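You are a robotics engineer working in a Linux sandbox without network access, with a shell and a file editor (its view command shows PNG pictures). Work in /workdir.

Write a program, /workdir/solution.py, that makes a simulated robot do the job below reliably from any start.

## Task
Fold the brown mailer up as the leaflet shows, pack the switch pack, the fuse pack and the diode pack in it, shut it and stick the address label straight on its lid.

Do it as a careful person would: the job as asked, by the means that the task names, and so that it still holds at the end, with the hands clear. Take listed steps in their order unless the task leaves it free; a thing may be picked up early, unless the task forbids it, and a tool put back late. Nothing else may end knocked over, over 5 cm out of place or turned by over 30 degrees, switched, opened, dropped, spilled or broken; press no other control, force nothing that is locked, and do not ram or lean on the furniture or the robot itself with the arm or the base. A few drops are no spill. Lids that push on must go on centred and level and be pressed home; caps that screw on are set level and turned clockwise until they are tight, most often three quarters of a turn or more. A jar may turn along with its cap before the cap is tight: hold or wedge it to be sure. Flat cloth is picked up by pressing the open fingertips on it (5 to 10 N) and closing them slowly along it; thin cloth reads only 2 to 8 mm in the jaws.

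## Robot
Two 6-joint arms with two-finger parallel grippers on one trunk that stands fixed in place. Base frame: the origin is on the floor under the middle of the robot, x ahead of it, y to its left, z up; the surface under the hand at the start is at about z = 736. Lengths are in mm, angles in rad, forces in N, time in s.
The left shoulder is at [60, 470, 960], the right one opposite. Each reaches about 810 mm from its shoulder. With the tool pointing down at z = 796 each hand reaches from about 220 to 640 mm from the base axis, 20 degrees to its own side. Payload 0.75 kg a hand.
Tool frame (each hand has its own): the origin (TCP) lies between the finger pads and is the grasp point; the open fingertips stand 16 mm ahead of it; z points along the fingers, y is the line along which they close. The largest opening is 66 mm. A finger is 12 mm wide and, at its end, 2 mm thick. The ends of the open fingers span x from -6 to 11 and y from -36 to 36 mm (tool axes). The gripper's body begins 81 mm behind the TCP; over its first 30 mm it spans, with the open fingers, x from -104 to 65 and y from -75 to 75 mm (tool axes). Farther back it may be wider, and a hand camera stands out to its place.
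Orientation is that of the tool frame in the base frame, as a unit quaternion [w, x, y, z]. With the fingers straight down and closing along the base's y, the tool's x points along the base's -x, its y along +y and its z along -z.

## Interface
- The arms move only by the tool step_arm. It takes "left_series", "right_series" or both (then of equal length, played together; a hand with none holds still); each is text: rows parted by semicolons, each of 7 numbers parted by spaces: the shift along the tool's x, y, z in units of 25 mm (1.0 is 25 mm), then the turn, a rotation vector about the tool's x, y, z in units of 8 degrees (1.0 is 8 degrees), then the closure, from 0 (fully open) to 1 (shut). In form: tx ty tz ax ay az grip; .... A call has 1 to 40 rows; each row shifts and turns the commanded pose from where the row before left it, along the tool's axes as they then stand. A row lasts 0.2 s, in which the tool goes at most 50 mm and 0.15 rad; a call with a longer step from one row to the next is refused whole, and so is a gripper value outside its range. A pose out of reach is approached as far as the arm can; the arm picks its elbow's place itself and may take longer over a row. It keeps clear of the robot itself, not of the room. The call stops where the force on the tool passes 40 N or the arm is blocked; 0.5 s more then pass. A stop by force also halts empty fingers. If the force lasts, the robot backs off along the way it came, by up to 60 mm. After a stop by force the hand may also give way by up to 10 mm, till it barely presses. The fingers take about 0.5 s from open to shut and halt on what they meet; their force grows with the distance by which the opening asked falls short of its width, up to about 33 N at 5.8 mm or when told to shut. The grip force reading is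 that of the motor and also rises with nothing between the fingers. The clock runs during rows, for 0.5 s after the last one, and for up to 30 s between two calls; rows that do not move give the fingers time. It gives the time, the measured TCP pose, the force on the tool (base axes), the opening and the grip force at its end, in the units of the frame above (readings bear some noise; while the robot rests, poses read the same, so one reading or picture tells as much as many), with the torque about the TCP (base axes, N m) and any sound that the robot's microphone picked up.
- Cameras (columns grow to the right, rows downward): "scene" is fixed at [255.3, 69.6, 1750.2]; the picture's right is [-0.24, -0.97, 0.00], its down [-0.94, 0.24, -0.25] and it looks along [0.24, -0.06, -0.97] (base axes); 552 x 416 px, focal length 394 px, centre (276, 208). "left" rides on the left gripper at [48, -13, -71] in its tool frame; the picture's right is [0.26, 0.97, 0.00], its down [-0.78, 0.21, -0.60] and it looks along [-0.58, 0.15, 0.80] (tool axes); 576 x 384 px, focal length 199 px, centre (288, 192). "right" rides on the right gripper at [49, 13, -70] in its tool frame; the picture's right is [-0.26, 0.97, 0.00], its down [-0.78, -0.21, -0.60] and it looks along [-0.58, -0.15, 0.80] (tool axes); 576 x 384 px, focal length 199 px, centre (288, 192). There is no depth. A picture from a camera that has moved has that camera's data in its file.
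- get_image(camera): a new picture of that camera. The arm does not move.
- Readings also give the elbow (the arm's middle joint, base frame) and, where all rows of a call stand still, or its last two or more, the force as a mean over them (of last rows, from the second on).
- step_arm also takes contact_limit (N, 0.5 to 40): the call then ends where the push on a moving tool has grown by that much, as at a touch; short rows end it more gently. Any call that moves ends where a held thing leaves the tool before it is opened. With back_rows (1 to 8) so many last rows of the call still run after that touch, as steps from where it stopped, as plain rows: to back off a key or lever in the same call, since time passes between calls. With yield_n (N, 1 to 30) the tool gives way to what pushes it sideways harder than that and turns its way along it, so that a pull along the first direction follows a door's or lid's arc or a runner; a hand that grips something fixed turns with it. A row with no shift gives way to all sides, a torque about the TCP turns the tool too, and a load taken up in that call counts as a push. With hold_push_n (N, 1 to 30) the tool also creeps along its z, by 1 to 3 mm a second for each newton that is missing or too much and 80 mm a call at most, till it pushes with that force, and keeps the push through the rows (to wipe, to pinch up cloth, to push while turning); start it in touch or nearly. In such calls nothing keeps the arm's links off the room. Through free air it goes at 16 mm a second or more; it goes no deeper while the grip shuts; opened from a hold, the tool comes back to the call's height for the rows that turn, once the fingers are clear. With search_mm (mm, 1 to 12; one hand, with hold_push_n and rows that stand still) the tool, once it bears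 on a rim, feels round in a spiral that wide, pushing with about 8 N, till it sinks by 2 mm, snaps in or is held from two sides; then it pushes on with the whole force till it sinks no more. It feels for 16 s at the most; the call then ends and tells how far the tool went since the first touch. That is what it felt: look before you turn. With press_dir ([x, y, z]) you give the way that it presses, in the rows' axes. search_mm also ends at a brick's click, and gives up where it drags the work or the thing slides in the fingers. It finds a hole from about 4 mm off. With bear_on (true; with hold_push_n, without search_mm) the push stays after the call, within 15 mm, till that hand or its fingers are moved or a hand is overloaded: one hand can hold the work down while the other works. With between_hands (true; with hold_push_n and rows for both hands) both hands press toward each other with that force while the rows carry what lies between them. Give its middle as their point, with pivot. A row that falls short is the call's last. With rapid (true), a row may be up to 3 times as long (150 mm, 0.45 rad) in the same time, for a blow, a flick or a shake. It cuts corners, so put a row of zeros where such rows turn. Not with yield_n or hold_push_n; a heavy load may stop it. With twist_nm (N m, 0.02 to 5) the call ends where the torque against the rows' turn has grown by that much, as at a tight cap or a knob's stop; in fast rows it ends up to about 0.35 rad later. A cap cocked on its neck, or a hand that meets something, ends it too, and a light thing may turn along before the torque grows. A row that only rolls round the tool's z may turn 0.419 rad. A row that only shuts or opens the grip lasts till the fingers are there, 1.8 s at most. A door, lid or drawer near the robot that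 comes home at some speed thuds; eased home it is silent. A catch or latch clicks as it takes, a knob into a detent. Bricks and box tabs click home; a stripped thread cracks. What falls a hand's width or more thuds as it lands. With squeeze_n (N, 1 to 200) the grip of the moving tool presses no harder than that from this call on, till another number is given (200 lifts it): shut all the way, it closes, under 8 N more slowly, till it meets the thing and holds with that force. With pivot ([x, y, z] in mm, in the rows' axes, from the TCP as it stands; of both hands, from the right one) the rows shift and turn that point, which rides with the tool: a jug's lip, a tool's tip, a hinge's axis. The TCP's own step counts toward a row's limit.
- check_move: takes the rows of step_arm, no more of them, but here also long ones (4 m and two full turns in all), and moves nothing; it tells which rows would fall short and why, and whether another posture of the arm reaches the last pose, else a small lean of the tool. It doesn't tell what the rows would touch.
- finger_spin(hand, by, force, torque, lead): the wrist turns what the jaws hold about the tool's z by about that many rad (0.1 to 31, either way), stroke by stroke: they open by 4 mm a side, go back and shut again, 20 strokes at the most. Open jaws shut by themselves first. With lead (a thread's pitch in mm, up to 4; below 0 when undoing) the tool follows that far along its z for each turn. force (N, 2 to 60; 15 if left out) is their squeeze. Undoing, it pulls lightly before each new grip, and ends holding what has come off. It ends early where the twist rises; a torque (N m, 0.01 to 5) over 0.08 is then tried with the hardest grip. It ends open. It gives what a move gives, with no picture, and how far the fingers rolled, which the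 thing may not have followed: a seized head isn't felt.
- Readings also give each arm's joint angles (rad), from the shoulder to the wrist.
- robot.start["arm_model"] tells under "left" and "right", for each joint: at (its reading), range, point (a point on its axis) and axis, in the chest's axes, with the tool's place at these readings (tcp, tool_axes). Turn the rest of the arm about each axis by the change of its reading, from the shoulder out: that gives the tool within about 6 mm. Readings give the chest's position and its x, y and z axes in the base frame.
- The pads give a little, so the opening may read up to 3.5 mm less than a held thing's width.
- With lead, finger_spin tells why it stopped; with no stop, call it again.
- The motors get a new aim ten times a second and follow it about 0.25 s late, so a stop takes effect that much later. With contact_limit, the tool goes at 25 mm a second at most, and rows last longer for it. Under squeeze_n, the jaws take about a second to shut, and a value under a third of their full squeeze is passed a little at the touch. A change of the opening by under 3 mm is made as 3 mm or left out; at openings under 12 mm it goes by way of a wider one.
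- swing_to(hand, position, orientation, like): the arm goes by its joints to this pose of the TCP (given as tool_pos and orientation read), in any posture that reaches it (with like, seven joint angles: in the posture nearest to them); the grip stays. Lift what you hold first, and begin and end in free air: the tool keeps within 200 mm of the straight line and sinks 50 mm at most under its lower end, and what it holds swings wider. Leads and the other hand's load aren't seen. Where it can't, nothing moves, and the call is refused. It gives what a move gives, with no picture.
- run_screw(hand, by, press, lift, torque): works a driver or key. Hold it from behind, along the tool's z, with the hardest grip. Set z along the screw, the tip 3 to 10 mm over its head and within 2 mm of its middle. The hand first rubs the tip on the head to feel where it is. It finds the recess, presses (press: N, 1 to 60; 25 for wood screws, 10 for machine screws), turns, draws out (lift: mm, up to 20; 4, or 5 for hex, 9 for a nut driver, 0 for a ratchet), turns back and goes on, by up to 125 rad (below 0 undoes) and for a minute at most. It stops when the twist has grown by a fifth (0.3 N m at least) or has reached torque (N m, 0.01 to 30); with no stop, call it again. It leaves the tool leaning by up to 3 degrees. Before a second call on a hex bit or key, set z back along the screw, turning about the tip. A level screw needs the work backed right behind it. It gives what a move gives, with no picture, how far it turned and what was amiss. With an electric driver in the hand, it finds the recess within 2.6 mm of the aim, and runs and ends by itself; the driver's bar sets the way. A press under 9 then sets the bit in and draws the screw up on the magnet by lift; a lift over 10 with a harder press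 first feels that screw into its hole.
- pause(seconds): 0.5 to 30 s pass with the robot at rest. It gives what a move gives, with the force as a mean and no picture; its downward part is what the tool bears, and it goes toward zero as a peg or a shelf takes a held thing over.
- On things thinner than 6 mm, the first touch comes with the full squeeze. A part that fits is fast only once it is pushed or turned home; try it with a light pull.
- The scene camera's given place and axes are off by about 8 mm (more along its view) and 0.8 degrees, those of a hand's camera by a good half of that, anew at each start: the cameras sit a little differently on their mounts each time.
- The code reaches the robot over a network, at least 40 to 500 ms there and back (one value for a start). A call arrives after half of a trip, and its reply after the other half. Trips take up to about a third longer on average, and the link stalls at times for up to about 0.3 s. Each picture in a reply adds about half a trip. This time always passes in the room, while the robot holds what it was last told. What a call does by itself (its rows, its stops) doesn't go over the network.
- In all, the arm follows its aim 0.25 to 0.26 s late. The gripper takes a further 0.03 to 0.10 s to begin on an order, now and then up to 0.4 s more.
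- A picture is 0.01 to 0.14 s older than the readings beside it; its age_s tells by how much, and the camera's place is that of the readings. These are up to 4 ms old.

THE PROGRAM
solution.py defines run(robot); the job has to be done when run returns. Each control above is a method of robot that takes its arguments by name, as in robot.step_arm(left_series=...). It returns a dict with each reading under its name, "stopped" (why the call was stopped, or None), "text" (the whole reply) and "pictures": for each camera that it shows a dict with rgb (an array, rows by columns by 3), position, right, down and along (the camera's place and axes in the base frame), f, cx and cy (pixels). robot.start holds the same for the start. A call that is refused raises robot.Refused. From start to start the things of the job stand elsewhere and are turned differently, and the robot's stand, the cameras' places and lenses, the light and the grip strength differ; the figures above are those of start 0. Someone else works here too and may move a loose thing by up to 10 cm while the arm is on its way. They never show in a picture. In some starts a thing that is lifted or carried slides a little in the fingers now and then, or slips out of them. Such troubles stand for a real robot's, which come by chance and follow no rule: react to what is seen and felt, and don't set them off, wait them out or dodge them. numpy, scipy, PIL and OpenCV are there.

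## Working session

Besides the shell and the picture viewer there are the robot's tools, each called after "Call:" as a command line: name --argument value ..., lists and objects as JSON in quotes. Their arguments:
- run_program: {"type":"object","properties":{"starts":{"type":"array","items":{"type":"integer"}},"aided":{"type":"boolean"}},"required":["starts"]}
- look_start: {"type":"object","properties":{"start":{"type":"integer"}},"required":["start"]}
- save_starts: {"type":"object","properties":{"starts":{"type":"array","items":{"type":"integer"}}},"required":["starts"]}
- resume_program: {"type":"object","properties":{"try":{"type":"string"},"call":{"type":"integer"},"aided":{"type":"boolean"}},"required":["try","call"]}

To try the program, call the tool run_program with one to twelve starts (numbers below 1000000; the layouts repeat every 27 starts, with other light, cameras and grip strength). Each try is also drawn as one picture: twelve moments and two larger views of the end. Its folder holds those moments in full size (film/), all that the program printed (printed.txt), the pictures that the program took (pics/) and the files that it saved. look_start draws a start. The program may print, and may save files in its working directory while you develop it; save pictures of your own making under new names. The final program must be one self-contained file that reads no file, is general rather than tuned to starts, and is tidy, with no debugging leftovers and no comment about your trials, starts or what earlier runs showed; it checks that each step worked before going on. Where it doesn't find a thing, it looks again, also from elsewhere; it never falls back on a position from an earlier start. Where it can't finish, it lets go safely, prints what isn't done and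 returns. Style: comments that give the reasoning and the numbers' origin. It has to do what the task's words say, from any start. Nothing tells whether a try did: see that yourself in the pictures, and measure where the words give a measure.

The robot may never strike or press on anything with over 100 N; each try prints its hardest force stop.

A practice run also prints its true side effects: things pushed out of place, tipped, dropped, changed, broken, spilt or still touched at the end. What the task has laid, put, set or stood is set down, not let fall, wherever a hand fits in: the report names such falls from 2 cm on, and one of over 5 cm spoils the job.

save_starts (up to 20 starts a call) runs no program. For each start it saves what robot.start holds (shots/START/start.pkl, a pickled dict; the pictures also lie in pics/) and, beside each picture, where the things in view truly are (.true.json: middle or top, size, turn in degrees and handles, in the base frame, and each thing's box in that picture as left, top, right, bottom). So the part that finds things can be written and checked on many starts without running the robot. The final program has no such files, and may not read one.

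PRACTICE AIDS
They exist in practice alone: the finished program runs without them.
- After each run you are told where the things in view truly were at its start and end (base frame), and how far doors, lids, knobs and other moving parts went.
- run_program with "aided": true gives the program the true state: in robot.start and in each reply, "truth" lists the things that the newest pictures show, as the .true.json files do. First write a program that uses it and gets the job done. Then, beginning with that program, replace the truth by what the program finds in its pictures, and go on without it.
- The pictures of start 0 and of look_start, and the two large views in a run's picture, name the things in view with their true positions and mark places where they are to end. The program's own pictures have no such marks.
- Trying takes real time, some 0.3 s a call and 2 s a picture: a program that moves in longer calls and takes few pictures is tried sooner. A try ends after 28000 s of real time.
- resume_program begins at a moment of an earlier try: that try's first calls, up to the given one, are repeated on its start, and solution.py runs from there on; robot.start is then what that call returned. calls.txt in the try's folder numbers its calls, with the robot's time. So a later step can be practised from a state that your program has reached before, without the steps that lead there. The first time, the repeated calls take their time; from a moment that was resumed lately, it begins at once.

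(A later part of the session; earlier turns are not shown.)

```bash
cd /workdir && python3 - <<'E'
exec(open('dev/ed.py').read())
sub('75',"pressing(shape, spots, push=-8 * Z)","pressing(shape, spots, push=-15 * Z)")
sub('75',"speed=25, push=-7 * Z","speed=25, push=-9 * Z")
sub('75',"which turns it by up to 3 degrees","which turns it by a degree or so")
sub('75',"ways.follow - 3.3 *","ways.follow - 1.5 *")
sub('75',"np.degrees(6 / length)","np.degrees(5 / length)")
sub('80',"""        score, found = spot_closely(view, 'label', ON_CARD, meant)
        worker.stroke.ways.axes[worker.way] = inverse(fit_label(view, found)) @ meant @ grip.axes[0]
        return score > SURE
""","""        score, found = spot_closely(view, 'label', ON_CARD, meant, turns=40)
        if score > SURE:
            slip = inverse(fit_label(view, found)) @ meant
            worker.stroke.ways.axes[worker.way] = slip @ grip.axes[0]
            grip.axes[0] = lying(*slip[:2, 3], 0, yaw_of(slip)) @ grip.axes[0]  # for planning another try
        return score > SURE
""")
E
grep -v SAVED runs/143_start119/log.txt | awk '$1>195 && $1<350' | cut -c1-150; sed -n 1,62p src/70_folding.py; cd dev; python3 tr4.py 143_start119 253 272
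```

```text
198 334s look 1 fit264 (461.7,-132.8)/26.0 tip34 F76 B34 | 
198 334s engage R@[-140,0,3] az90 el68 r270 f0
207 350s look 2 fit693 (462.8,-133.7)/26.0 F75 B33 | 
207 350s FOLD 195 lay blank down @198 > tip0
210 360s look 1 fit314 (461.6,-132.3)/26.1 F75 B33 | 
214 372s tow R@[-55,-94,2] az-102 el0 r90 f0(460.0,-120.0)/90.0
216 372s look 1 fit147 (454.1,-120.1)/89.4 F75 B33 | 
220 381s look 2 fit256 (459.8,-119.9)/89.5 F75 B33 | 
228 389s look 2 fit235 (440.4,-95.6)/101.9 F75 B33 | 
232 392s look 2 fit312 (438.1,-86.2)/118.8 F75 B33 | 
236 395s look 2 fit196 (469.6,-86.1)/131.5 F75 B33 | 
237 398s drag (500.0,-100.0)/150.0
240 398s look 2 fit98 (466.7,-88.3)/132.1 F75 B33 | 
243 407s look 1 fit63 (464.4,-89.0)/131.0 F75 B33 | 
247 418s tow L@[55,-94,2] az-65 el0 r270 f0(500.0,-100.0)/150.0
249 418s look 1 fit97 (492.7,-105.2)/149.3 F75 B33 | 
253 428s look 2 fit152 (494.7,-99.4)/149.4 F75 B33 | 
253 428s engage R@[58,250,0] az105 el15 r270 f20 L@[140,-25,3] az-0 el54 r225 f0
259 434s look 1 fit178 (488.2,-102.9)/149.2 F75 B33 | 
265 445s STOP row 15 (right hand): the force on the t
267 447s FOLD 207 back wall t D t @253 > B97 lid-47 tuck-52
267 447s SETBACK a move was cut short 
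270 456s look 0 fit59 (553.0,-52.5)/141.4 F75 B33 | B-12 lid+35 tuck+34
275 466s look 2 fit190 (556.2,-51.4)/141.5 tip12 F80 B44 lid58 | tip+12 lid+93 tuck+34
275 466s recover ERR270[B-12 lid+35 tuck+34] ERR275[tip+12 lid+93 tuck+34]
278 476s look 1 fit158 (556.0,-51.9)/141.5 tip12 F80 B44 lid58 | tip+12 lid+93 tuck+34
278 476s engage L@[140,0,3] az-30 el68 r180 f0
288 493s look 2 fit274 (557.3,-51.4)/141.4 tip2 F78 B47 lid58 | lid+92 tuck+34
288 493s FOLD 275 lay blank down @278 ERR288[lid+92 tuck+34] > 
291 506s look 1 fit110 (556.4,-49.5)/141.5 tip2 F78 B47 lid58 | lid+92 tuck+34
296 520s tow L@[55,-94,2] az-65 el0 r270 f0(440.0,-120.0)/180.0
298 520s look 1 fit215 (438.1,-121.8)/179.9 tip2 F78 B47 lid58 | lid+92 tuck+34
301 529s look 1 fit308 (439.6,-119.2)/179.8 tip2 F78 B47 lid58 | lid+92 tuck+34
309 546s tow R@[55,-94,2] az-90 el0 r270 f0(380.0,-140.0)/-100.0
311 546s look 1 fit277 (381.7,-138.6)/-101.1 tip2 F78 B47 lid58 | lid+92 tuck+34
315 554s look 2 fit100 (383.2,-139.8)/-101.2 tip2 F78 B47 lid58 | lid+92 tuck+34
315 554s engage R@[-58,200,0] az45 el42 r135 f20 L@[-140,-25,3] az150 el54 r135 f0
321 560s look 1 fit70 (384.5,-139.1)/-101.6 F78 B47 lid58 | lid+92 tuck+34
338 604s look 2 fit70 (383.1,-141.5)/-101.1 tip2 F79 B39 lid-6 | lid+28 tuck+34
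338 604s FOLD 288 back wall t t @315 > 
338 604s SETBACK it has not worked.
340 613s look 0 fit70 (380.7,-137.7)/-101.1 tip2 F79 B39 lid-6 | lid+28 tuck+34
345 621s look 2 fit50 (382.4,-139.3)/-101.1 F81 B43 lid60 | lid+94 tuck+34
349 632s look 2 fit145 (381.5,-138.0)/-101.2 F81 B43 lid60 | lid+94 tuck+34
349 632s engage R@[-58,200,0] az45 el30 r180 f36 L@[-140,0,3] az180 el54 r180 f0
# ---------------------------------------------------------------------------
# The folds
# ---------------------------------------------------------------------------

def on_card(xs, ys):
    return [(sign * x, y, CARD) for sign in BOTH for x in xs for y in ys]


def out_of_line(across, limit):
    """A push that is far to one side of the hold spins the blank or twists it up."""
    return lambda a, b: np.where(abs((a - b) @ across) < 1.4 * limit, ((a - b) @ across / limit) ** 4, np.inf)


def tip_up(shape):
    """With the back wall held down, all that lies before it is one long lever.
    Once that crease is broken, the blank is a seesaw."""
    if shape.angles['back wall'] > shape.angles['bottom'] + 15:
        return Task([rocking(shape, 'lid', spots_on('lid', (40, 80), (-30, 0, 30), CARD), {'bottom': shape.angles['back wall']}, 0)])
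    first, last = ({'bottom': angle, 'back wall': angle, 'front wall': 8} for angle in (32, 92))
    return Task([raising(shape, 'front wall', (-68, -48, -25, 25, 48, 68), first, 1.8, 9, [last]),
                 pressing(shape, on_card((15, 45, 70), (74, 90)) + on_card((95, 112), [74]), [last], -23 * Z - 4 * Y, (22, 32, 43, 56))], out_of_line(X, 45))


# A crease springs back by nearly half, so a wall is folded until its ears meet the sides, and held there.
WALL_CREASE = 138


def fold_front_wall(shape):
    """Take the front wall while the blank is tipped up, set the bottom down and bend the wall against the table."""
    goals = {'bottom': 0, 'front wall': max(shape.slope('front wall'), 55)}, {'front wall': WALL_CREASE}, {'front wall': 88}
    return Task([pinching(shape, 'front wall', spots_on('front wall', 42, (-55, -28, 28, 55), MID), goals, 12, carried_by('back wall'))])


def lay_down(shape):
    return Task([rocking(shape, 'bottom', on_card((60, 110, 140), (0, -30)), {'bottom': 0}, 0)])


def fold_back_wall(shape):
    """The finger starts high on the lid and slides toward its hinge, so as not to break that one."""
    ways = all_ways(spots_on('lid', (85, 110, 135), (-58, -25, 25, 58)), np.arange(30, 151, 15), (15, 22, 30, 42),
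                    UPPER_ROLLS, follows=(20, 36, 52, 68))
    ways = ways._replace(cost=(ways.spot[:, 1] - ways.spot[:, 1].min()) / 25)
    stroke = sweeping(shape, 'lid', ways, 'back wall', WALL_CREASE + 5, 20, 85, ['front wall'], slide_to=35, force=3)
    holder = pressing(shape, on_card([140], (-25, 0, 25)), [{'back wall': a} for a in (120, 145)], 3 * Y - 20 * Z, (32, 43, 54))
    return Task([stroke, holder], out_of_line(X, 90))


def holding_front(shape, side, places=(-28, -45, -62), slope=91, toward=0.0):
    """A pinch on the front wall, at one of these distances from its middle toward the side that is worked on."""
    spots = [(SIDES[side] * x, -94, MID) for x in places]
    return pinching(shape, 'front wall', spots, push=toward * SIDES[side] * X - 12 * Z, upright={'front wall': slope})


EAR_CREASE = 146


def fold_back_ear(shape, side):
    """The wing stands over this ear, so the hand comes from the side and soon ducks in front of the wing.
    It pushes low down, where it hardly bends the wall."""
    name, sx = f'{side} back ear', SIDES[side]
    ways = all_ways([(118 * sx, 69, 0)], 90 - sx * np.array([60, 70, 80, 90]), (35, 40, 45, 50, 56), ALL_ROUND, follows=(15, 25, 35, 45))
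    return Task([sweeping(shape, name, ways, name, EAR_CREASE, 10, 82, [name], haste=2.7, variants=[{'back wall': 92}]),
254 M1,5,1/-0/0 l 148,-25,49 e-1,3,3 f-12,8,-5 w0
255 M1,5,1/-0/0 l 136,-26,11 e0,1,-1 f10,-5,6 w0
256 M1,5,1/-0/0 l 137,-26,6 e1,1,1 f4,-3,20 w0
257 M1,5,1/-0/0 l 137,-26,6 e1,1,0 f-6,3,11 w0
260 M-2,-1,1/-0/0 l 134,-32,6 e1,1,0 f-7,4,11 w0 r 52,266,113 e-1,-1,0 f-5,0,-12 w0
261 M-2,-1,1/-0/0 l 134,-32,6 e1,1,0 f-6,4,13 w0 r 64,223,102 e2,1,-1 f3,5,7 w0
262 M-2,-1,1/-0/0 l 134,-32,6 e1,1,0 f-7,4,11 w0 r 64,223,102 e1,1,0 f6,1,6 w0
263 M-4,-10,1/3/0 l 134,-33,6 e1,1,0 f-7,4,11 w0 r 63,177,131 e0,1,1 f1,4,-9 w0 B37
264 M-4,-10,1/3/0 l 134,-33,6 e1,1,0 f-6,4,11 w0 r 63,177,132 e1,1,1 f-2,0,-10 w0 B35
265 M-4,-28,1/9/0 l 134,-36,6 e1,-3,0 f2,-1,4 w0 r 54,42,149 e-1,-54,26 f-4,-7,-4 w0 B98 lid-49 tuck-52
266 M-4,-28,1/9/0 l 134,-36,6 e1,-3,0 f1,0,8 w0 r 53,42,149 e-2,-53,27 f-4,-8,-4 w0
267 M-4,-28,1/9/0 l 134,-36,6 e1,-3,0 f1,0,7 w0 r 53,43,149 e-2,-53,27 f0,1,5 w0
268 M-28,-73,12/-8/12 l 144,-36,52 e-1,0,4 f-11,6,-7 w0 r 53,43,148 e0,0,-1 f-1,0,4 w0 B46 lid-35 tuck-34
269 M-28,-73,12/-8/12
271 M1,4,12/-0/12 l 76,99,160 e-1,-1,2 f15,-3,1 w66
272 M1,4,12/-0/12 l 76,99,160 e-2,-1,2 f15,-3,1 w66 r 1,183,182 e-1,0,0 f5,10,0 w64
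```

```bash
cd /workdir && sed -n 190,353p src/55_strokes.py
```

```text
    face = rotate(inverse(frame), face)
    lean = np.maximum(np.arctan2(-face[:, 2], -face @ panel.outward), 0)[:, None]
    point = ways.spot + overlap[:, None] * ((1 - np.cos(lean)) * panel.outward - np.sin(lean) * Z)
    return touching(axes, ways.finger, gap, apply(frame, point), frame[:3, 2])


def tipped(shape):
    """How the mailer hangs when its front wall is lifted by TIPPING."""
    angle = np.degrees(np.arcsin(TIPPING / flap_length('bottom')))
    return shape.bent({'bottom': angle, 'front wall': 90 - angle})


def scooping(shape, name, along, hinge, goal, rest):
    """A finger slips under a flap while the mailer is tipped, and bends the hinge to the goal and back to rest."""
    outward, axis = PANELS[name].outward, hinge_axis(name)

    def keys_for(shape, ways):
        def key(angle, **more):
            bent, pitch = shape.bent({hinge: angle}), turn(axis, 36 + ways.follow * angle)
            return Key(under_edge(bent, name, ways, pitch @ ways.axes, rotate(pitch, -outward)), OPEN, bent, (name, hinge), **more)

        under = Key(touching(key(0).tool, ways.finger, OPEN, ways.spot + 10 * outward + 6 * Z, -Z), OPEN, tipped(shape), (name,), 40)
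        near = under._replace(tool=shift(20 * outward) @ under.tool)
        arc = [key(angle) for angle in (*np.linspace(20, goal, 7), (goal + rest) / 2, rest)]
        arc[-3] = arc[-3]._replace(wait=2.0)
        return [backed_off(near, 20, 15), near, under, *arc, backed_off(arc[-1])]

    spots = spots_on(name, flap_length(name) - 20, along)
    return Stroke(shape, astride(name, spots, range(-36, 37, 12), (0, 0.12, 0.25)), keys_for)


def rolling(shape, names, along, stages):
    """Take the corner of a flap that is bent to an L between the fingers.  The lower finger slips under its
    foot while the mailer is tipped and sets that upright; then the hand swings over the top and shuts.
    Last it tilts inward, which shears the inner wall down and its tab into the slot.
    A stage gives the hinges' angles, the hand's pitch, how far the finger reaches past the corner, and the opening."""
    foot = names[0]
    outward, axis = PANELS[foot].outward, hinge_axis(foot)
    sandwich = [*names, *(n for n in NAMES if n.endswith('ear'))]

    def keys_for(shape, ways):
        def key(angles, pitch, depth, gap, **more):
            bent = shape.bent(dict(zip(names, angles)))
            point = apply(bent.frame[foot], ways.spot - depth * (outward + max(-cosd(pitch), 0) * Z))
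            return Key(placed(turn(axis, pitch) @ ways.axes, fingertip(ways.finger, gap), point), gap, bent, sandwich, **more)

        arc = [key(*stage, speed=60 if stage[1] < 90 else 14) for stage in stages]
        # The hand comes in level and wide open, so that the upper finger meets the flap from outside and far from the corner.
        near = arc[0]._replace(tool=shift(72 * outward) @ arc[0].tool, shape=shape)
        if arc[0].shape.angles[foot] == 0:
            # Tipping lifts a flat side most near the front.
            near, arc[0] = (k._replace(tool=shift(9 * Z - (ways.spot + 22) * Y) @ k.tool, shape=tipped(k.shape)) for k in (near, arc[0]))
        angles, _, depth, gap = stages[-1]
        if sum(angles) < 270:
            return [backed_off(near, 15, 10), near, *arc, backed_off(arc[-1], 45, 0)]
        shut, tilted = (key(angles, pitch, depth, gap, speed=14, wait=1.0)._replace(gap=0.0) for pitch in (87, 100))
        off = arc[-1]._replace(gap=30.0, speed=60)
        return [backed_off(near, 15, 10), near, *arc, shut, *2 * [tilted, tilted._replace(gap=30.0, wait=0.6)], off, backed_off(off, 85, 0)]

    return Stroke(shape, astride(foot, spots_on(foot, flap_length(foot), along), range(-36, 37, 4)), keys_for)


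def doubling(shape, name, ways, goals, dwell):
    """Fold a flap over toward its parent, from the side of the fold: one finger pushes it round through these goals,
    the other stays just behind the parent.  follow is how far the hand turns."""
    base = PANELS[name].parent

    def keys_for(shape, ways):
        def key(bent):
            left = goals[-1][name] - bent.angles[name]
            frame = bent.frame[base] @ turn(hinge_axis(name), -np.clip(0.6 * left - 6, 0, ways.follow))
            axes, across = frame @ ways.axes, frame[:, :3, 2]
            height = apply(inverse(bent.frame[base]) @ bent.frame[name], ways.spot[0])[2]
            gap = np.clip(height / (across[0] @ bent.frame[base][:3, 2]), 0, OPEN)
            return Key(under_edge(bent, name, ways, axes, axes[:, :3, 2] - FINGER_TAPER * across, gap), gap, bent, (name, base), 30)

        arc = [key(bent) for bent in on_the_way(shape, goals, 24)]
        near = backed_off(arc[0], 8, 0)
        # The finger that pushed has to clear the flap's edge, or it drags the flap open again; so the other stays.
        off = arc[-1]._replace(tool=arc[-1].tool @ shift(np.outer(ways.finger, Y) * (OPEN - arc[-1].gap) / 2 - 8 * Z), gap=OPEN)
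        return [backed_off(near), near, *arc[:-1], arc[-1]._replace(wait=dwell), off, backed_off(off, 65, 0)._replace(speed=50)]

    return Stroke(shape, ways, keys_for)


def shutting(shape, stages):
    """Take the corner of lid and tuck flap between the fingertips and lead both through these pairs of angles.
    Then the flap slides down past the front finger, which opens only when the flap is well behind
    the front wall, and the other finger presses the lid home."""
    def keys_for(shape, ways):
        def key(lid, tuck, pitch, gap, inset, **more):
            bent = shape.bent({'lid': lid, 'tuck': tuck})
            tool = placed(turn(X, -pitch) @ ways.axes, fingertip(ways.finger, gap), ways.spot - inset * Y)
            return Key(bent.frame['lid'] @ tool, gap, bent, ('lid', 'tuck'), **{'speed': 35, **more})

        # Either tip bears this far from the corner, as long as the hand opens wide enough.
        insets = [min(40, 29 / cosd(tuck / 2)) for _, tuck in stages]
        arc = [key(lid, tuck, 90 - tuck / 2, 2 * inset * cosd(tuck / 2) + CARD * sind(tuck / 2), inset)
               for (lid, tuck), inset in zip(stages, insets)]
        home = [key(71, 112, 48, 42, 40), key(77, 104, 66, 44, 38), key(83, 96, 75, OPEN, 30), key(90, 90, 80, OPEN, 26)]
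        near = backed_off(arc[0], 8, 0)
        return [backed_off(near), near, *arc, *home, home[-1]._replace(push=-14 * Z, wait=2.0), backed_off(home[-1], 60)]

    return Stroke(shape, astride('tuck', spots_on('tuck', 0, (-30, 0, 30)), range(-40, 41, 10)), keys_for)


def sweeping(shape, name, ways, hinge, goal, dwell, rest, rubbing, haste=1.0, slide_to=np.inf, force=0.0, heel=0.0, variants=()):
    """The shut fingers push a panel until the hinge is bent to the goal, dwell, and ease off to rest.
    Meanwhile the hand tips about the mailer's x, haste times faster than the panel, and its tips slide on the panel
    until they are slide_to from its hinge.  They bear with their very end, or with their flank as far back as heel."""
    def keys_for(shape, ways):
        now, panel = shape.angles[hinge], PANELS[name]
        ahead = np.sign(goal - now) * Z
        slide = np.outer(np.minimum(slide_to - (ways.spot - panel.hinge) @ panel.outward, 0), panel.outward)

        def key(angle, off=0.0, out=True):
            bent, share = shape.bent({hinge: angle}), (angle - now) / (goal - now)
            frame = bent.frame[name]
            axes = turn(X, ways.follow * min(haste * share, 1)) @ ways.axes
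            point = apply(frame, ways.spot + (min(1.5 * share, 1) if out else 1) * slide - (off + FINGER_TAPER * heel) * ahead)
            return Key(touching(axes, 1, 0, point, rotate(frame, ahead)) @ shift(heel * Z), 0, bent, rubbing,
                       push=force * share * (not off) * rotate(frame, ahead))

        arc = [key(angle) for angle in np.linspace(now, goal, 9)[1:]]
        home = [key(angle, out=False) for angle in np.linspace(goal, rest, 4)[1:-1]] + [key(rest, 6, False)]
        return [backed_off(key(now, 20), 40), key(now, 6), *arc[:-1], arc[-1]._replace(wait=dwell), *home, backed_off(home[-1])]

    return Stroke(shape, ways, keys_for, variants)


def pinching(shape, name, spots, goals=(), dwell=0.0, rubbing=(), push=NO_PUSH, upright=()):
    """Take a flap by its faces, lead it through these goals, dwelling at the last but one, and let go.
    No second hand is needed: the table takes the hinge's moment under the rest of the blank."""
    def keys_for(shape, ways):
        def key(bent, gap=0.0, **more):
            return Key(bent.frame[name] @ placed(ways.axes, TIP, ways.spot), gap, bent, (name, *rubbing), **more)

        # The hand cannot lie flatter than 38 degrees; a lower flap is scooped up by the closing fingers.
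        lack = max(38 - shape.slope(name), 0)
        held = shape.bent({name: shape.angles[name] + lack})
        keys = [key(held, min(32 + 1.6 * lack, OPEN))._replace(shape=shape, touching=()),
                key(held.bent(upright), speed=30, wait=1.0, push=push)]
        for goal in goals:
            if goal is goals[-1]:
                keys[-1] = keys[-1]._replace(wait=keys[-1].wait + dwell)
            keys += map(key, on_the_way(keys[-1].shape, [goal])[1:])
        keys.append(key(keys[-1].shape, 36 if goals else keys[0].gap, wait=0.6))
        return [backed_off(keys[0], 40, 5), *keys, backed_off(keys[-1], 40, 5)]

    return Stroke(shape, astride(name, spots, np.arange(-50, 51, 12.5)), keys_for)


def handles(shape):
    """The pinches by which the mailer can be towed."""
    grips = [(['front wall'], 42, (-55, -28, 28, 55), MID)]
    for side in SIDES:
        if shape.locked(side):
            grips.append((side_panels(side) + ears_of(side), 49, (-25, -12, 12, 25), 4.8))
        elif shape.slope(f'{side} outer wall') < 10:
            grips.append(([f'{side} inner wall'], 42, (-28, 0, 28), MID))
    # Friction in its hinge leaves the front wall the more upright, the more it was held so.
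    upright = {'front wall': 88} if shape.angles['front wall'] > 60 else {}
    return [pinching(shape, name, spots_on(name, *place), rubbing=layers, upright=upright)
            for (name, *layers), *place in grips if shape.slope(name) > 16]
```

```bash
cd /workdir && python3 build.py >/dev/null; python3 -c "
from lib import *
print({n:flap_length(n) for n in ('back wall','lid','tuck')},PANELS['tuck'].outline.tolist(), PANELS['lid'].hinge)
for B in (28,33,38,44):
    t=fold_back_wall(Mailer().bent({'front wall':80,'back wall':B})); w=t.strokes[0].ways
    print(B,{int(y):(int((w.spot[:,1]==y).sum()),round(w.cost[w.spot[:,1]==y].min(),1)) for y in np.unique(w.spot[:,1])})
"; for d in runs/143* runs/131*; do grep -v SAVED $d/log.txt | grep -m1 -B12 'FOLD.* back wall' | awk '/ look /{if(!e)l=$6" "$8} / engage /{e=1;s=$4" "$5" "$6" "$9} /FOLD.*back wall/{print l,s,substr($0,index($0,">"))} /FOLD/{e=0}' | sed "s/^/${d:14} /"; done
```

```text
{'back wall': np.float64(63.0), 'lid': np.float64(99.30000000000001), 'tuck': np.float64(57.19999999999999)} [[67.5, 213.8], [67.5, 251.0], [64.9, 261.0], [57.5, 268.3], [47.5, 271.0], [-47.5, 271.0], [-57.5, 268.3], [-64.9, 261.0], [-67.5, 251.0], [-67.5, 213.8]] [  0.  114.5   1.5]
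28 {249: (4, np.float64(4.6))}
33 {224: (38, np.float64(3.3)), 249: (70, np.float64(2.5))}
38 {199: (142, np.float64(1.4)), 224: (196, np.float64(1.3)), 249: (222, np.float64(2.0))}
44 {199: (388, np.float64(0.0)), 224: (458, np.float64(1.0)), 249: (488, np.float64(2.0))}
109 (458.6,-99.4)/10.5 B35 L@[-58,250,0] az90 el15 R@[-140,-25,3] > B82
111 (341.1,-39.6)/-30.6 B33 L@[25,250,0] az105 el15 R@[140,-25,3] > B80
113 (383.3,-20.4)/-30.5 B35 L@[25,250,0] az105 el15 R@[140,-25,3] > B82
114 (341.4,-180.0)/-10.1 B35 L@[25,250,0] az105 el15 R@[140,-25,3] > B79
117 (361.0,-122.4)/-29.9 B35 L@[25,250,0] az105 el15 R@[140,-25,3] > B81
118 (499.2,-99.1)/-19.6 B36 L@[-58,250,0] az105 el15 R@[-140,-25,3] > B82
119 (494.7,-99.4)/149.4 B33 R@[58,250,0] az105 el15 L@[140,-25,3] > B97 lid-47 tuck-52
120 (500.9,-188.4)/137.3 B35 R@[58,250,0] az105 el15 L@[140,-25,3] > B82
121 (460.1,-100.5)/-8.9 B36 L@[-58,250,0] az90 el15 R@[-140,0,3] > B81
122 (489.0,-155.0)/150.1 B35 R@[58,250,0] az105 el15 L@[140,-25,3] > 
124 (342.1,-120.2)/-10.3 B35 L@[25,250,0] az90 el15 R@[140,-25,3] > B81
126 (382.6,-120.4)/-29.9 B35 L@[25,250,0] az120 el15 R@[140,-25,3] > B81
51 (501.8,-101.6)/-10.1 B35 L@[-58,250,0] az105 el15 R@[-140,-25,3] > B80
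52 (337.9,-120.2)/-20.6 B36 L@[25,250,0] az105 el15 R@[140,-25,3] > B82
53 (340.0,-178.9)/-10.0 B33 L@[25,250,0] az105 el15 R@[140,-25,3] > B81
56 (361.7,-99.8)/-20.6 B35 L@[58,250,0] az105 el15 R@[140,0,3] > B80
61 (361.9,-60.1)/-20.5 B33 L@[58,250,0] az105 el15 R@[140,-25,3] > B81
62 (482.0,-183.2)/136.6 B35 R@[25,250,0] az105 el15 L@[140,0,3] > 
69 (502.5,-107.0)/148.3 B35 R@[58,250,0] az105 el15 L@[140,0,3] > B82
71 (479.4,-141.6)/-10.0 B35 L@[-58,250,0] az105 el15 R@[-140,-25,3] > B80
76 (498.4,-221.8)/139.7 B34 R@[58,250,0] az105 el15 L@[140,-25,3] > B82
77 (361.2,-40.5)/-30.0 B33 L@[58,250,0] az105 el15 R@[140,-25,3] > B81
81 (483.7,-157.9)/-29.3 B36 L@[-58,224,0] az120 el15 R@[-140,-25,3] > B80
85 (477.0,78.2)/163.1 B35 R@[58,250,0] az105 el15 L@[140,-25,3] > B81
```

```bash
cd /workdir && cat src/45_shape.py; grep -v SAVED runs/143_start122/log.txt | awk '$1>228 && $1<300' | cut -c1-130; grep -v SAVED runs/143_start124/log.txt | awk '$1>510 && $1<575' | cut -c1-60,150-230
```

```text
def fit_mailer(views, mailer, hinges=(), reaches=(8, 5, 3, 2)):
    """Refine where the mailer lies, and the angles of these hinges, from its outline in the views.
    Each camera may give a little, by what calibration leaves."""
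    own = 3 + len(hinges)
    sigma = np.r_[0.1, 20, 20, np.full(len(hinges), 0.02), np.tile(np.repeat([0.003, 0.8], 3), len(views))]
    drift = np.zeros(len(sigma))
    for reach in reaches:
        rows, offsets = [], []
        for k, view in enumerate(views):
            edges, offset = outline_offsets(view, mailer, reach)
            row = np.zeros((len(offset), len(sigma)))
            row[:, :3] = edge_wrenches(edges, mailer.pose)[:, 2:5]
            for column, name in enumerate(hinges, 3):
                lever = edge_wrenches(edges, mailer.frame[name] @ shift(PANELS[name].hinge))[:, :3] @ hinge_axis(name)
                row[:, column] = lever * np.isin(NAMES, carried_by(name))[edges.panel]
            row[:, own + 6 * k:own + 6 * k + 6] = -edge_wrenches(edges, view.pose)
            rows.append(row)
            offsets.append(offset)
        step, _ = robust_step(np.concatenate(rows), np.concatenate(offsets), reach / 5, np.diag(sigma ** -2), drift)
        drift += step
        mailer = mailer.at(mailer.pose @ nudge(np.r_[0, 0, step[:3], 0]))
        mailer = mailer.bent({name: mailer.angles[name] + by for name, by in zip(hinges, np.degrees(step[3:]))})
        for view, twist in zip(views, step[own:].reshape(-1, 6)):
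            view.pose = view.pose @ nudge(twist)
    return mailer


def likeness(views, mailer):
    """How well the views bear this shape out, as a log-likelihood ratio.  A cut edge or a fold
    in sight speaks for it if the picture has an edge along it, also between card and card,
    and against it if not.  Where there is neither card nor table, something hides the mailer."""
    sharp = np.array([*mailer.angles.values(), 90])[EDGE_HINGE] > 30
    frames = mailer.frames[EDGE_PANEL[sharp]]
    points, out = apply(frames, EDGE_POINT[sharp]), rotate(frames, EDGE_NORMAL[sharp])
    onward, total = points + np.cross(frames[:, :3, 2], out), 0.0
    for view in views:
        pixels = view.project(points)
        shown = (mailer.cast(view.eye, points - out)[1] > -3) & (abs(pixels - view.centre) < view.centre - 3).all(1)
        pixels = pixels[shown]
        u, v = unit(view.project(onward[shown]) - pixels).T
        here, *beside = sample(view.features, pixels + np.multiply.outer([0, 4, -4], np.c_[v, -u]))
        (card, table), (rr, rd, dd) = sum(beside).T[:2], here.T[2:]
        along = np.maximum(rr * u * u + 2 * rd * u * v + dd * v * v, 1e-8)
        across = np.maximum(rr + dd - along, 1e-8)
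        # A slope of 3 % a pixel is as common on true edges within the card as off them; on its outline, 5 %.
        strength = np.where(card > 1.5, np.clip(across / 0.03 ** 2, 0.03, 5), np.clip(across / 0.05 ** 2, 0.03, 1.5))
        evidence = 0.9 * np.log(strength) + 0.4 * np.log(np.clip(across / along / 4, 0.12, 6))
        evidence = np.where(card > 0.5, evidence, np.minimum(evidence, 0) * (table > 0.5))
        # Edges that coincide in the picture count once.
        _, cell, crowd = np.unique(pixels // 4 @ [1, 1000], return_inverse=True, return_counts=True)
        total += (evidence / crowd[cell]).sum()
    return total


# The ways in which the shape is varied: one hinge turns, alone or with the next one turning so that its panel keeps its slope.
BENDS = [{name: 1} for name in NAMES if not name.endswith('inner wall')]
BENDS += [{'bottom': 1, 'back wall': 1}, {'back wall': 1, 'lid': -1}, {'lid': 1, 'tuck': -1}]
BENDS += [{f'{side} outer wall': 1, f'{side} wall top': -1} for side in SIDES]
BENDS.sort(key=lambda bend: NAMES.index(next(iter(bend))))
# The likeness that it takes to believe that a hinge has moved far although no hand was meant to move it.
SURPRISE = 70.0
ANY_ANGLE = 190


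def varied(mailer, bend, by):
    """The mailer bent by this angle, or None if it could not rest so."""
    angles = {name: angle + by * bend.get(name, 0) for name, angle in mailer.angles.items()}
    # A side's top is too narrow to be seen by itself.  Of its two creases the outer one gives first.
    for _, top, inner in map(side_panels, SIDES):
        both = angles[top] + angles[inner]
        angles[top], angles[inner] = min(both, 90), max(both - 90, 0)
    # Only a flap that is off the table can have been bent backward.
    backward = ('ear', 'wing') if mailer.angles['back wall'] > 60 else ()
    if all((-50 if name.endswith(backward) else -8) < angle < 112 for name, angle in angles.items()):
        if -1 < angles['bottom'] < min(angles['back wall'] + 3, 70):
            return mailer.bent(angles)
    return None


def read_hinges(views, mailer, worked, others=(), doubt=0):
    """Try the hinges that were worked on over their whole range, and the others within the doubt of where they are."""
    for bend in BENDS:
        if set(bend) <= {*worked, *others}:
            reach, price = (ANY_ANGLE, 0.1) if next(iter(bend)) in worked else (doubt, 1.0)
            trials = [(by, varied(mailer, bend, by) if by else mailer) for by in np.arange(-reach, reach + 1, 2.5)]
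            slack = 4 if creased(mailer, bend) else 0.1
            mailer = max((likeness(views, trial) - price * min(SURPRISE, by ** 2 / slack), by, trial)
                         for by, trial in trials if trial)[2]
    return mailer


def creased(mailer, names):
    """Those of the hinges that are not simply flat.  Once it is raised, the lid bends under its weight."""
    return [name for name in names if abs(mailer.angles[name]) > 8 or (name == 'lid' and mailer.angles['back wall'] > 60)]


def read_mailer(views, guesses, worked=(), others=(), doubt=0):
    """Where the mailer is and what shape it has, starting from each guess.  Also gives its likeness.
    The first view is the scene camera's.  The views are left with the poses that fit best."""
    cameras = [view.pose for view in views]

    def fitted(mailer):
        for view, camera in zip(views, cameras):
            view.pose = camera
        return fit_mailer(views, mailer, creased(mailer, [*worked, *others]))

    def best(mailers):
        return fitted(max(map(fitted, mailers), key=partial(likeness, views)))

    def located(mailer):
        # The silhouette can mislead where an arm hides much of it, so the old place is tried as well.
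        _, found = search(views[0], mailer, 130, yaw_of(mailer.pose) + np.arange(-45, 46, 3))
        return best(fit_mailer([copy.copy(views[0])], start, (), (5, 3, 2)) for start in (mailer, found))

    mailer = best(read_hinges(views, located(guess), worked) for guess in guesses)
    mailer = fitted(read_hinges(views, mailer, worked, others, doubt))
    return mailer, likeness(views, mailer)
231 450s look 2 fit389 (497.1,-158.4)/150.0 F81 B35 | 
236 464s look 2 fit242 (489.0,-155.0)/150.1 F81 B35 | 
236 464s engage R@[58,250,0] az105 el15 r270 f20 L@[140,-25,3] az-0 el54 r225 f0
243 472s look 1 fit185 (487.1,-155.8)/149.8 F81 B35 | 
246 476s FOLD 175 back wall t D D @236 right hand out of reach, approached as f245 > 
246 476s SETBACK a move was cut short 
249 486s look 0 fit199 (488.6,-157.7)/149.7 F81 B35 | 
254 494s look 2 fit566 (496.4,-158.0)/149.9 F80 B36 lid-5 | 
258 503s look 2 fit441 (497.6,-158.2)/150.0 F80 B36 lid-5 | 
258 503s engage R@[58,250,0] az90 el15 r90 f20 L@[140,-25,3] az-0 el54 r225 f0
266 512s look 1 fit292 (496.8,-158.5)/149.9 F80 B36 lid-5 | 
281 562s look 2 fit528 (498.3,-157.9)/150.2 F80 B80 lid2 | 
281 562s FOLD 254 back wall @258 > B81
285 580s look 2 fit210 (498.1,-158.2)/150.3 F80 B80 lid2 | 
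295 592s look 2 fit249 (464.0,-163.0)/140.7 F80 B80 lid2 | 
299 595s look 2 fit233 (436.5,-155.7)/126.9 F80 B80 lid2 | 
513 1025s DELIVER 488 switch pack t pick505l @508 seen[-33, 
516 1040s look 1 fit156 (361.5,-37.4)/178.7 F90 B90 RBe90 RF
523 1054s tow R@[55,-94,2] az-90 el0 r90 f0(360.0,-100.0)/18
525 1054s look 1 fit130 (360.9,-97.9)/179.8 F90 B90 RBe90 RF
534 1079s look 0 fit137 (360.8,-96.1)/179.5 F90 B90 RBe90 RF
536 1084s DELIVER 513 fuse pack t draw534
536 1084s SETBACK the fuse pack is not where it was.
538 1088s look 0 fit141 (360.7,-96.2)/179.6 F90 B90 RBe90 RF
543 1097s look 2 fit569 (359.8,-98.7)/179.7 F90 B90 RBe90 RF
563 1163s DELIVER 543 fuse pack
563 1163s SETBACK the fuse pack is not in sight.
565 1168s look 0 fit134 (360.6,-97.9)/179.6 F90 B90 RBe90 RF
570 1176s look 2 fit582 (360.3,-98.4)/179.6 F90 B90 RBe90 RF
```

```bash
cd /workdir/dev && cat > lookerr.py <<'E'
import sys,glob,re; sys.path[:0]=['/workdir']
from lib import *; from lp import entries
for d in sorted(glob.glob(f'/workdir/runs/{sys.argv[1]}*')):
    E=entries(d.split('/')[-1]); R=[]
    for l in open(d+'/log.txt'):
        m=re.match(r'(\d+) \d+s look (\d) fit(-?\d+) \(([-\d.]+),([-\d.]+)\)/([-\d.]+) (tip)?',l)
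        if not m or m[7]: continue
        n=int(m[1]); t=[x for k in (n,n-1,n-2) if E[k]['call']=='get_image' for x in E[k].get('truth') or [] if x['name']=='brown mailer']
        if t: R.append((n,int(m[2]),int(m[3]),float(m[4])-t[0]['centre'][0],float(m[5])-t[0]['centre'][1],wrap(float(m[6])-t[0]['yaw'])))
    R=np.array(R); good=R[R[:,2]>450]; off=np.median(good[:,3:5],0); e=R[:,3:5]-off; a=norm(e)
    print(d[-3:],'off',off.round(1),'first',e[0].round(1),'scene',np.median(e[R[:,1]==0],0).round(1),'weak',np.median(e[R[:,2]<220],0).round(1),'n',len(R),'>4:',(a>4).sum(),'>6:',(a>6).sum(),'max',a.max().round(1))
E
python3 lookerr.py 143; sed -n 1,180p ../src/40_vision.py
```

```text
109 off [3.9 0.3] first [ 0.2 -0.6] scene [1.2 0.6] weak [0.3 0.1] n 79 >4: 1 >6: 0 max 4.7
111 off [1.8 1.9] first [0.4 0.1] scene [1.3 0.1] weak [0.4 0.2] n 74 >4: 1 >6: 0 max 4.2
113 off [-1.2 -2.5] first [-0.3 -0.8] scene [3.7 2.4] weak [ 0.5 -0.4] n 95 >4: 8 >6: 0 max 5.0
114 off [-0.5 -1.7] first [-0.2 -0.6] scene [-0.2 -0.6] weak [ 0.4 -0.1] n 103 >4: 2 >6: 0 max 5.2
117 off [1.6 0.2] first [-0.2 -0.1] scene [-0.2 -0.1] weak [0.3 0.4] n 90 >4: 0 >6: 0 max 3.2
118 off [-2.6 -1.5] first [-0.3 -1.1] scene [-0.1 -0.9] weak [0.1 0.2] n 87 >4: 2 >6: 0 max 5.6
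119 off [5.8 2.3] first [-0.6 -0.4] scene [-0.6 -0.7] weak [-0.4 -0.5] n 49 >4: 5 >6: 3 max 8.9
120 off [-5.5 -0.1] first [ 0.2 -0.3] scene [0.1 1.8] weak [0.1 0.3] n 97 >4: 2 >6: 1 max 6.7
121 off [1.4 2.4] first [0.4 0.4] scene [0.1 1.4] weak [0.2 0.3] n 82 >4: 0 >6: 0 max 3.6
122 off [ 2.7 -1.2] first [-0.3  0.3] scene [-4.7 -0.1] weak [0.1 0.4] n 87 >4: 6 >6: 4 max 10.9
124 off [-3.4  0.9] first [-0.2  0.2] scene [0.  1.2] weak [0.2 0.2] n 77 >4: 0 >6: 0 max 3.6
126 off [-5.   3.1] first [ 2.2 -0.4] scene [1.6 0.6] weak [ 0.8 -0.1] n 78 >4: 1 >6: 0 max 4.5
# ---------------------------------------------------------------------------
# Seeing the mailer
# ---------------------------------------------------------------------------


def camera_pose(picture):
    axes = Rotation.from_matrix(np.c_[picture['right'], picture['down'], picture['along']])
    return pose_of(axes.as_matrix(), picture['position'])


def table_colour(picture):
    """The table is the coldest large surface in the room; it serves as the grey card."""
    rgb = cv2.GaussianBlur(np.asarray(picture['rgb'], np.float32), (0, 0), 1.5).reshape(-1, 3)
    rgb = rgb[rgb.min(1) > 55]
    warmth = np.log(rgb[:, 0] / rgb[:, 2])
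    usual = np.percentile(warmth, 6)
    for _ in range(3):
        like = abs(warmth - usual) < 0.05
        usual = np.median(warmth[like])
    return np.median(rgb[like], 0)


class View:
    """A picture, the pose of its camera and what its colours mean.
    Colours are divided by the table's, which takes out the camera's cast."""

    def __init__(self, picture, pose, table):
        self.pose = pose
        self.focal = picture['f']
        self.centre = np.array([picture['cx'], picture['cy']]) - 0.5
        self.rgb = cv2.GaussianBlur(np.asarray(picture['rgb'], np.float32), (0, 0), 0.6) / table
        self.grey = self.rgb.mean(2)
        red, green, blue = np.moveaxis(np.log(cv2.GaussianBlur(self.rgb, (0, 0), 0.6) + 0.02), 2, 0)
        # Colour ratios hardly change in shadow.  Warmth is 0 for the table, 0.12 for
        # the feeder, 0.22 for the robot, 0.5 for the floor and 0.63 for the card.
        self.warmth, self.tint = red - blue, green - (red + blue) / 2
        self.card = (abs(self.warmth - 0.7) < 0.2) & (abs(self.tint - 0.03) < 0.08) & (self.grey > 0.2)
        self.table = (abs(self.warmth) < 0.11) & (abs(self.tint) < 0.07) & (self.grey > 0.4)
        # This mix is zero on card however it is lit, and 1 on the table.  Being linear,
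        # it has its steepest slope right on a blurred edge, which a ratio would not.
        self.not_card = (self.rgb[..., 2] - 0.52 * self.rgb[..., 0]) / 0.48

    @property
    def eye(self):
        return self.pose[:3, 3]

    def project(self, points):
        local = (points - self.eye) @ self.pose[:3, :3]
        return self.centre + self.focal * local[..., :2] / np.maximum(local[..., 2:], 1e-3)

    def edges(self, points, along):
        """For edges through these points: their pixels, their normals in the picture, and how
        far (px per mm) they move along these when the points move."""
        pixel = self.project(points)
        jacobian = np.stack([self.project(points + 0.01 * axis) - pixel for axis in (X, Y, Z)], -1) / 0.01
        normal = unit(np.einsum('nij,nj->ni', jacobian, along))[:, ::-1] * [-1, 1]
        return pixel, normal, np.einsum('ni,nij->nj', normal, jacobian)

    def ground(self, pixels, height):
        """Where the rays through these pixels reach that height."""
        pixels = (np.asarray(pixels, float) - self.centre) / self.focal
        ray = rotate(self.pose, np.concatenate([pixels, np.ones_like(pixels[..., :1])], -1))
        return self.eye + ray * (height - self.eye[2]) / np.minimum(ray[..., 2:], -1e-3)

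    @cached_property
    def features(self):
        """By pixel: whether it is card, whether it is table, and the three terms of the structure
        tensor.  That is taken of the logarithm, so that an edge counts as much in shadow as in light."""
        right, down = (cv2.Sobel(np.log(self.rgb + 0.15), -1, *order, scale=1 / 8) for order in ((1, 0), (0, 1)))
        tensor = np.dstack([(a * b).mean(2) for a, b in ((right, right), (right, down), (down, down))])
        return np.float32(np.dstack([self.card, self.table, cv2.GaussianBlur(tensor, (0, 0), 0.9)]))


def sample(image, pixels):
    """The image's values at these pixels; beyond its border they are 0."""
    shape = pixels.shape[:-1] + image.shape[2:]
    if not pixels.size:
        return np.zeros(shape)
    grid = np.float32(np.clip(pixels, -9, 9999)).reshape(-1, *pixels.shape[-2:])
    return cv2.remap(np.asarray(image, np.float32), grid, None, cv2.INTER_LINEAR).reshape(shape)


Edges = namedtuple('Edges', 'panel point pixel normal slope behind')


def visible_edges(view, mailer):
    """The panels' edges that the view should show.  normal points out of the panel,
    and behind is the panel that shows beyond the edge (-1: none)."""
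    frames = mailer.frames[EDGE_PANEL]
    middle, out, face = apply(frames, EDGE_POINT), rotate(frames, EDGE_NORMAL), frames[:, :3, 2]
    to_eye = unit(view.eye - middle)
    # Where the cut face shows, the outline is made by its far rim.
    point = middle - MID * face * np.sign(dot(face, to_eye) * dot(out, to_eye))[:, None]
    across = unit(np.cross(np.cross(face, out), to_eye))
    across *= np.sign(dot(across, out))[:, None]
    pixel, normal, slope = view.edges(point, np.cross(face, out))
    sign = np.sign(dot(slope, across))[:, None]
    margin = MID + 2.5 / np.maximum(abs(dot(slope, across)), 0.05)
    _, covered = mailer.cast(view.eye, middle - out)
    behind, depth = mailer.cast(view.eye, middle + across * margin[:, None])
    keep = ((covered > -2) & (depth > -3 * margin) & (abs(dot(face, to_eye)) > 0.05)
            & (pixel > 3).all(1) & (pixel < 2 * view.centre - 3).all(1) & (dot(to_eye, view.pose[:3, 2]) < -0.3))
    return Edges(*(a[keep] for a in (EDGE_PANEL, point, pixel, normal * sign, slope * sign, behind)))


def outline_offsets(view, mailer, reach):
    """The edges of card against table that are found within reach (px), and how far off they lie."""
    edges = visible_edges(view, mailer)
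    edges = Edges(*(a[edges.behind < 0] for a in edges))
    steps = np.arange(-reach - 3, reach + 3.1, 0.5)
    line = edges.pixel[:, None] + edges.normal[:, None] * steps[:, None]
    value, card, table = (sample(image, line) for image in (view.not_card, view.card, view.table))
    rise = value[:, 8:-4] - value[:, 4:-8]
    proper = (card[:, :-12] + card[:, 2:-10] > 0.5) & (table[:, 12:] > 0.5)
    best = np.clip((rise * proper).argmax(1), 1, rise.shape[1] - 2)
    before, peak, after = (rise[np.arange(len(best)), best + k] for k in (-1, 0, 1))
    found = proper[np.arange(len(best)), best] & (peak > 0.12) & (peak >= np.maximum(before, after))
    offset = steps[6:-6][best] + 0.25 * (after - before) / np.maximum(2 * peak - before - after, 1e-6)
    return Edges(*(a[found] for a in edges)), offset[found]


def edge_wrenches(edges, frame):
    """How far (px) each edge moves per unit of a twist given in this frame."""
    point, slope = apply(inverse(frame), edges.point), edges.slope @ frame[:3, :3]
    return np.c_[np.cross(point, slope), slope]


def robust_step(jacobian, offset, scale, stiffness, drift):
    """One least-squares step that heeds outliers little.  The unknowns are held
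    to their first values by the stiffness matrix and have drifted from them."""
    step = np.zeros(len(drift))
    for _ in range(4):
        weight = 1 / (1 + ((offset - jacobian @ step) / scale) ** 2)
        information = jacobian.T @ (jacobian * weight[:, None])
        step = np.linalg.solve(information + stiffness, jacobian.T @ (weight * offset) - stiffness @ drift)
    return step, information


def fit_camera(view, mailer, reaches=(14, 10, 6, 4, 2, 2)):
    """Move the view's camera until the mailer's outline fits.  Gives the information
    matrix of the camera's twist and the number of edge points that fit."""
    stiffness = np.diag(np.repeat([0.05, 30.0], 3) ** -2)
    for reach in reaches:
        edges, offset = outline_offsets(view, mailer, reach)
        step, information = robust_step(-edge_wrenches(edges, view.pose), offset, reach / 5, stiffness, np.zeros(6))
        view.pose = view.pose @ nudge(step)
    return information, (abs(offset) < 0.7).sum()


def best_match(view, evidence, draw, size, near, spread, yaws, cell, method):
    """Slide the templates draw(yaw, ticks), size wide, over a level plan of the evidence,
    within the spread of the point near.  Gives the best score and its pose."""
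    half, slack = int(size / 2 / cell), int(spread / cell)
    ticks = cell * np.arange(-half - slack, half + slack + 1)
    plan = sample(evidence, view.project(near + np.stack(np.meshgrid(ticks, ticks, [0.0]), -1)[:, :, 0]))
    found = []
    for yaw in yaws:
        template = draw(yaw, ticks[slack:len(ticks) - slack]).astype(np.float32)
        _, score, _, corner = cv2.minMaxLoc(cv2.matchTemplate(plan, template, method))
        found.append((score, *ticks[np.add(corner, half)], yaw))
    score, x, y, yaw = max(found)
    return score, lying(near[0] + x, near[1] + y, near[2], yaw)


def search(view, mailer, spread, yaws, cell=5.0):
    """Find the mailer, in its present shape, by its silhouette.  Gives the score (up to 1) and the mailer."""
    near = mailer.pose[:3, 3]

    def draw(yaw, ticks):
        trial = mailer.at(lying(*near, yaw))
        shape = np.zeros((len(ticks),) * 2, np.uint8)
        for name in NAMES:
            corners = (view.ground(view.project(trial.corners(name)), near[2]) - near)[:, :2]
            cv2.fillPoly(shape, [np.rint(np.clip((corners - ticks[0]) / cell, -999, 999)).astype(np.int32)], 1)
        # Card is expected inside the silhouette and table in a band round it.
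        template = 2.0 * shape - cv2.dilate(shape, np.ones((9, 9)))
        return template / abs(template).sum()

    score, pose = best_match(view, 1.0 * view.card - view.table, draw, 660, near, spread, yaws, cell, cv2.TM_CCORR)
    return score, mailer.at(pose)
```

```bash
cd /workdir && grep -H -e 'not in the hand' -e 'held thing' -e 'not where it was' -e 'squarely' -e 'askew' -e 'has been moved' -e 'has moved' -e 'keeps moving' -e thud runs/{09,1}*/log.txt | cut -c6-140 | sed 's/.log.txt//' | head -40; ls runs | awk -F_ '{print $1}' | uniq -c | awk '$1>3' | tr '\n' ' '
```

```text
094_start0:487 950s STOP stopped in row 17 (left hand): the held thing left the tool; the commanded pose is now the measured on
094_start0:664 1314s SETBACK the mailer has moved.
096_start0:495 951s STOP stopped in row 5 (left hand): the held thing left the tool; the commanded pose is now the measured one
101_start2:592 1166s SETBACK the mailer has moved.
101_start3:428 888s SETBACK the fuse pack is not where it was.
101_start5:499 850s SETBACK the switch pack is not where it was.
101_start5:525 904s SETBACK the fuse pack is not where it was.
101_start5:568 980s SETBACK the diode pack is not where it was.
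101_start6:656 1330s SETBACK the mailer has moved.
101_start9:314 600s SETBACK the mailer has moved.
101_start9:506 984s STOP stopped in row 25 (right hand): the held thing left the tool; the commanded pose is now the measured o
102_start2:610 1180s SETBACK the mailer has moved
103_start1:609 1230s SETBACK the diode pack is not where it was.
103_start2:422 826s STOP row 26 (right hand): the held thing lef
103_start4:651 1446s SETBACK the diode pack is not in the hand.
103_start5:417 719s STOP row 23 (left hand): the held thing left
103_start5:602 1119s SETBACK the switch pack is not where it was.
106_start33:484 969s STOP row 26 (right hand): the held thing lef
106_start42:564 1062s SETBACK the switch pack is not in the hand.
106_start47:55 126s SETBACK the switch pack is not where it was.
107_start28:460 948s STOP row 24 (left hand): the held thing left
107_start29:458 913s SETBACK the diode pack is not in the hand.
107_start29:604 1199s SETBACK the mailer has moved.
107_start29:613 1216s SETBACK the label is not in the hand.
107_start40:705 1580s STOP row 23 (right hand): the held thing lef
107_start43:351 743s STOP row 24 (left hand): the held thing left
107_start43:497 1050s SETBACK the diode pack is not where it was.
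116_start29:583 1157s STOP row 3 (right hand): the held thing left
116_start29:613 1239s FOLD 582 shut lid ERR589[tip-68 tuck-43 d77/0] ERR592[tip-100 lid-23 tuck-64 d36/147] thud593 ERR595[tip-
116_start29:621 1279s recover thud615 ERR616[tip-90 lid-12 tuck-21 d63/-170]
131_start51:333 745s STOP row 23 (left hand): the held thing left
131_start53:57 134s SETBACK the fuse pack is not in the hand.
131_start61:451 892s SETBACK the switch pack is not where it was.
131_start61:741 1463s SETBACK the label is not in the hand.
131_start77:53 120s SETBACK the diode pack is not where it was.
139_start62:465 828s STOP row 4 (left hand): the held thing left 
140_start56:396 880s STOP row 4 (left hand): the held thing left 
140_start56:399 885s STOP row 4 (left hand): the held thing left 
143_start121:513 1237s SETBACK the fingers have not closed squarely on the fuse pack.
143_start124:536 1084s SETBACK the fuse pack is not where it was.
      6 021       8 023       4 048       4 049       4 059       4 063       4 094       8 101       8 103       5 105      10 106      12 107      12 131      12 143 
```

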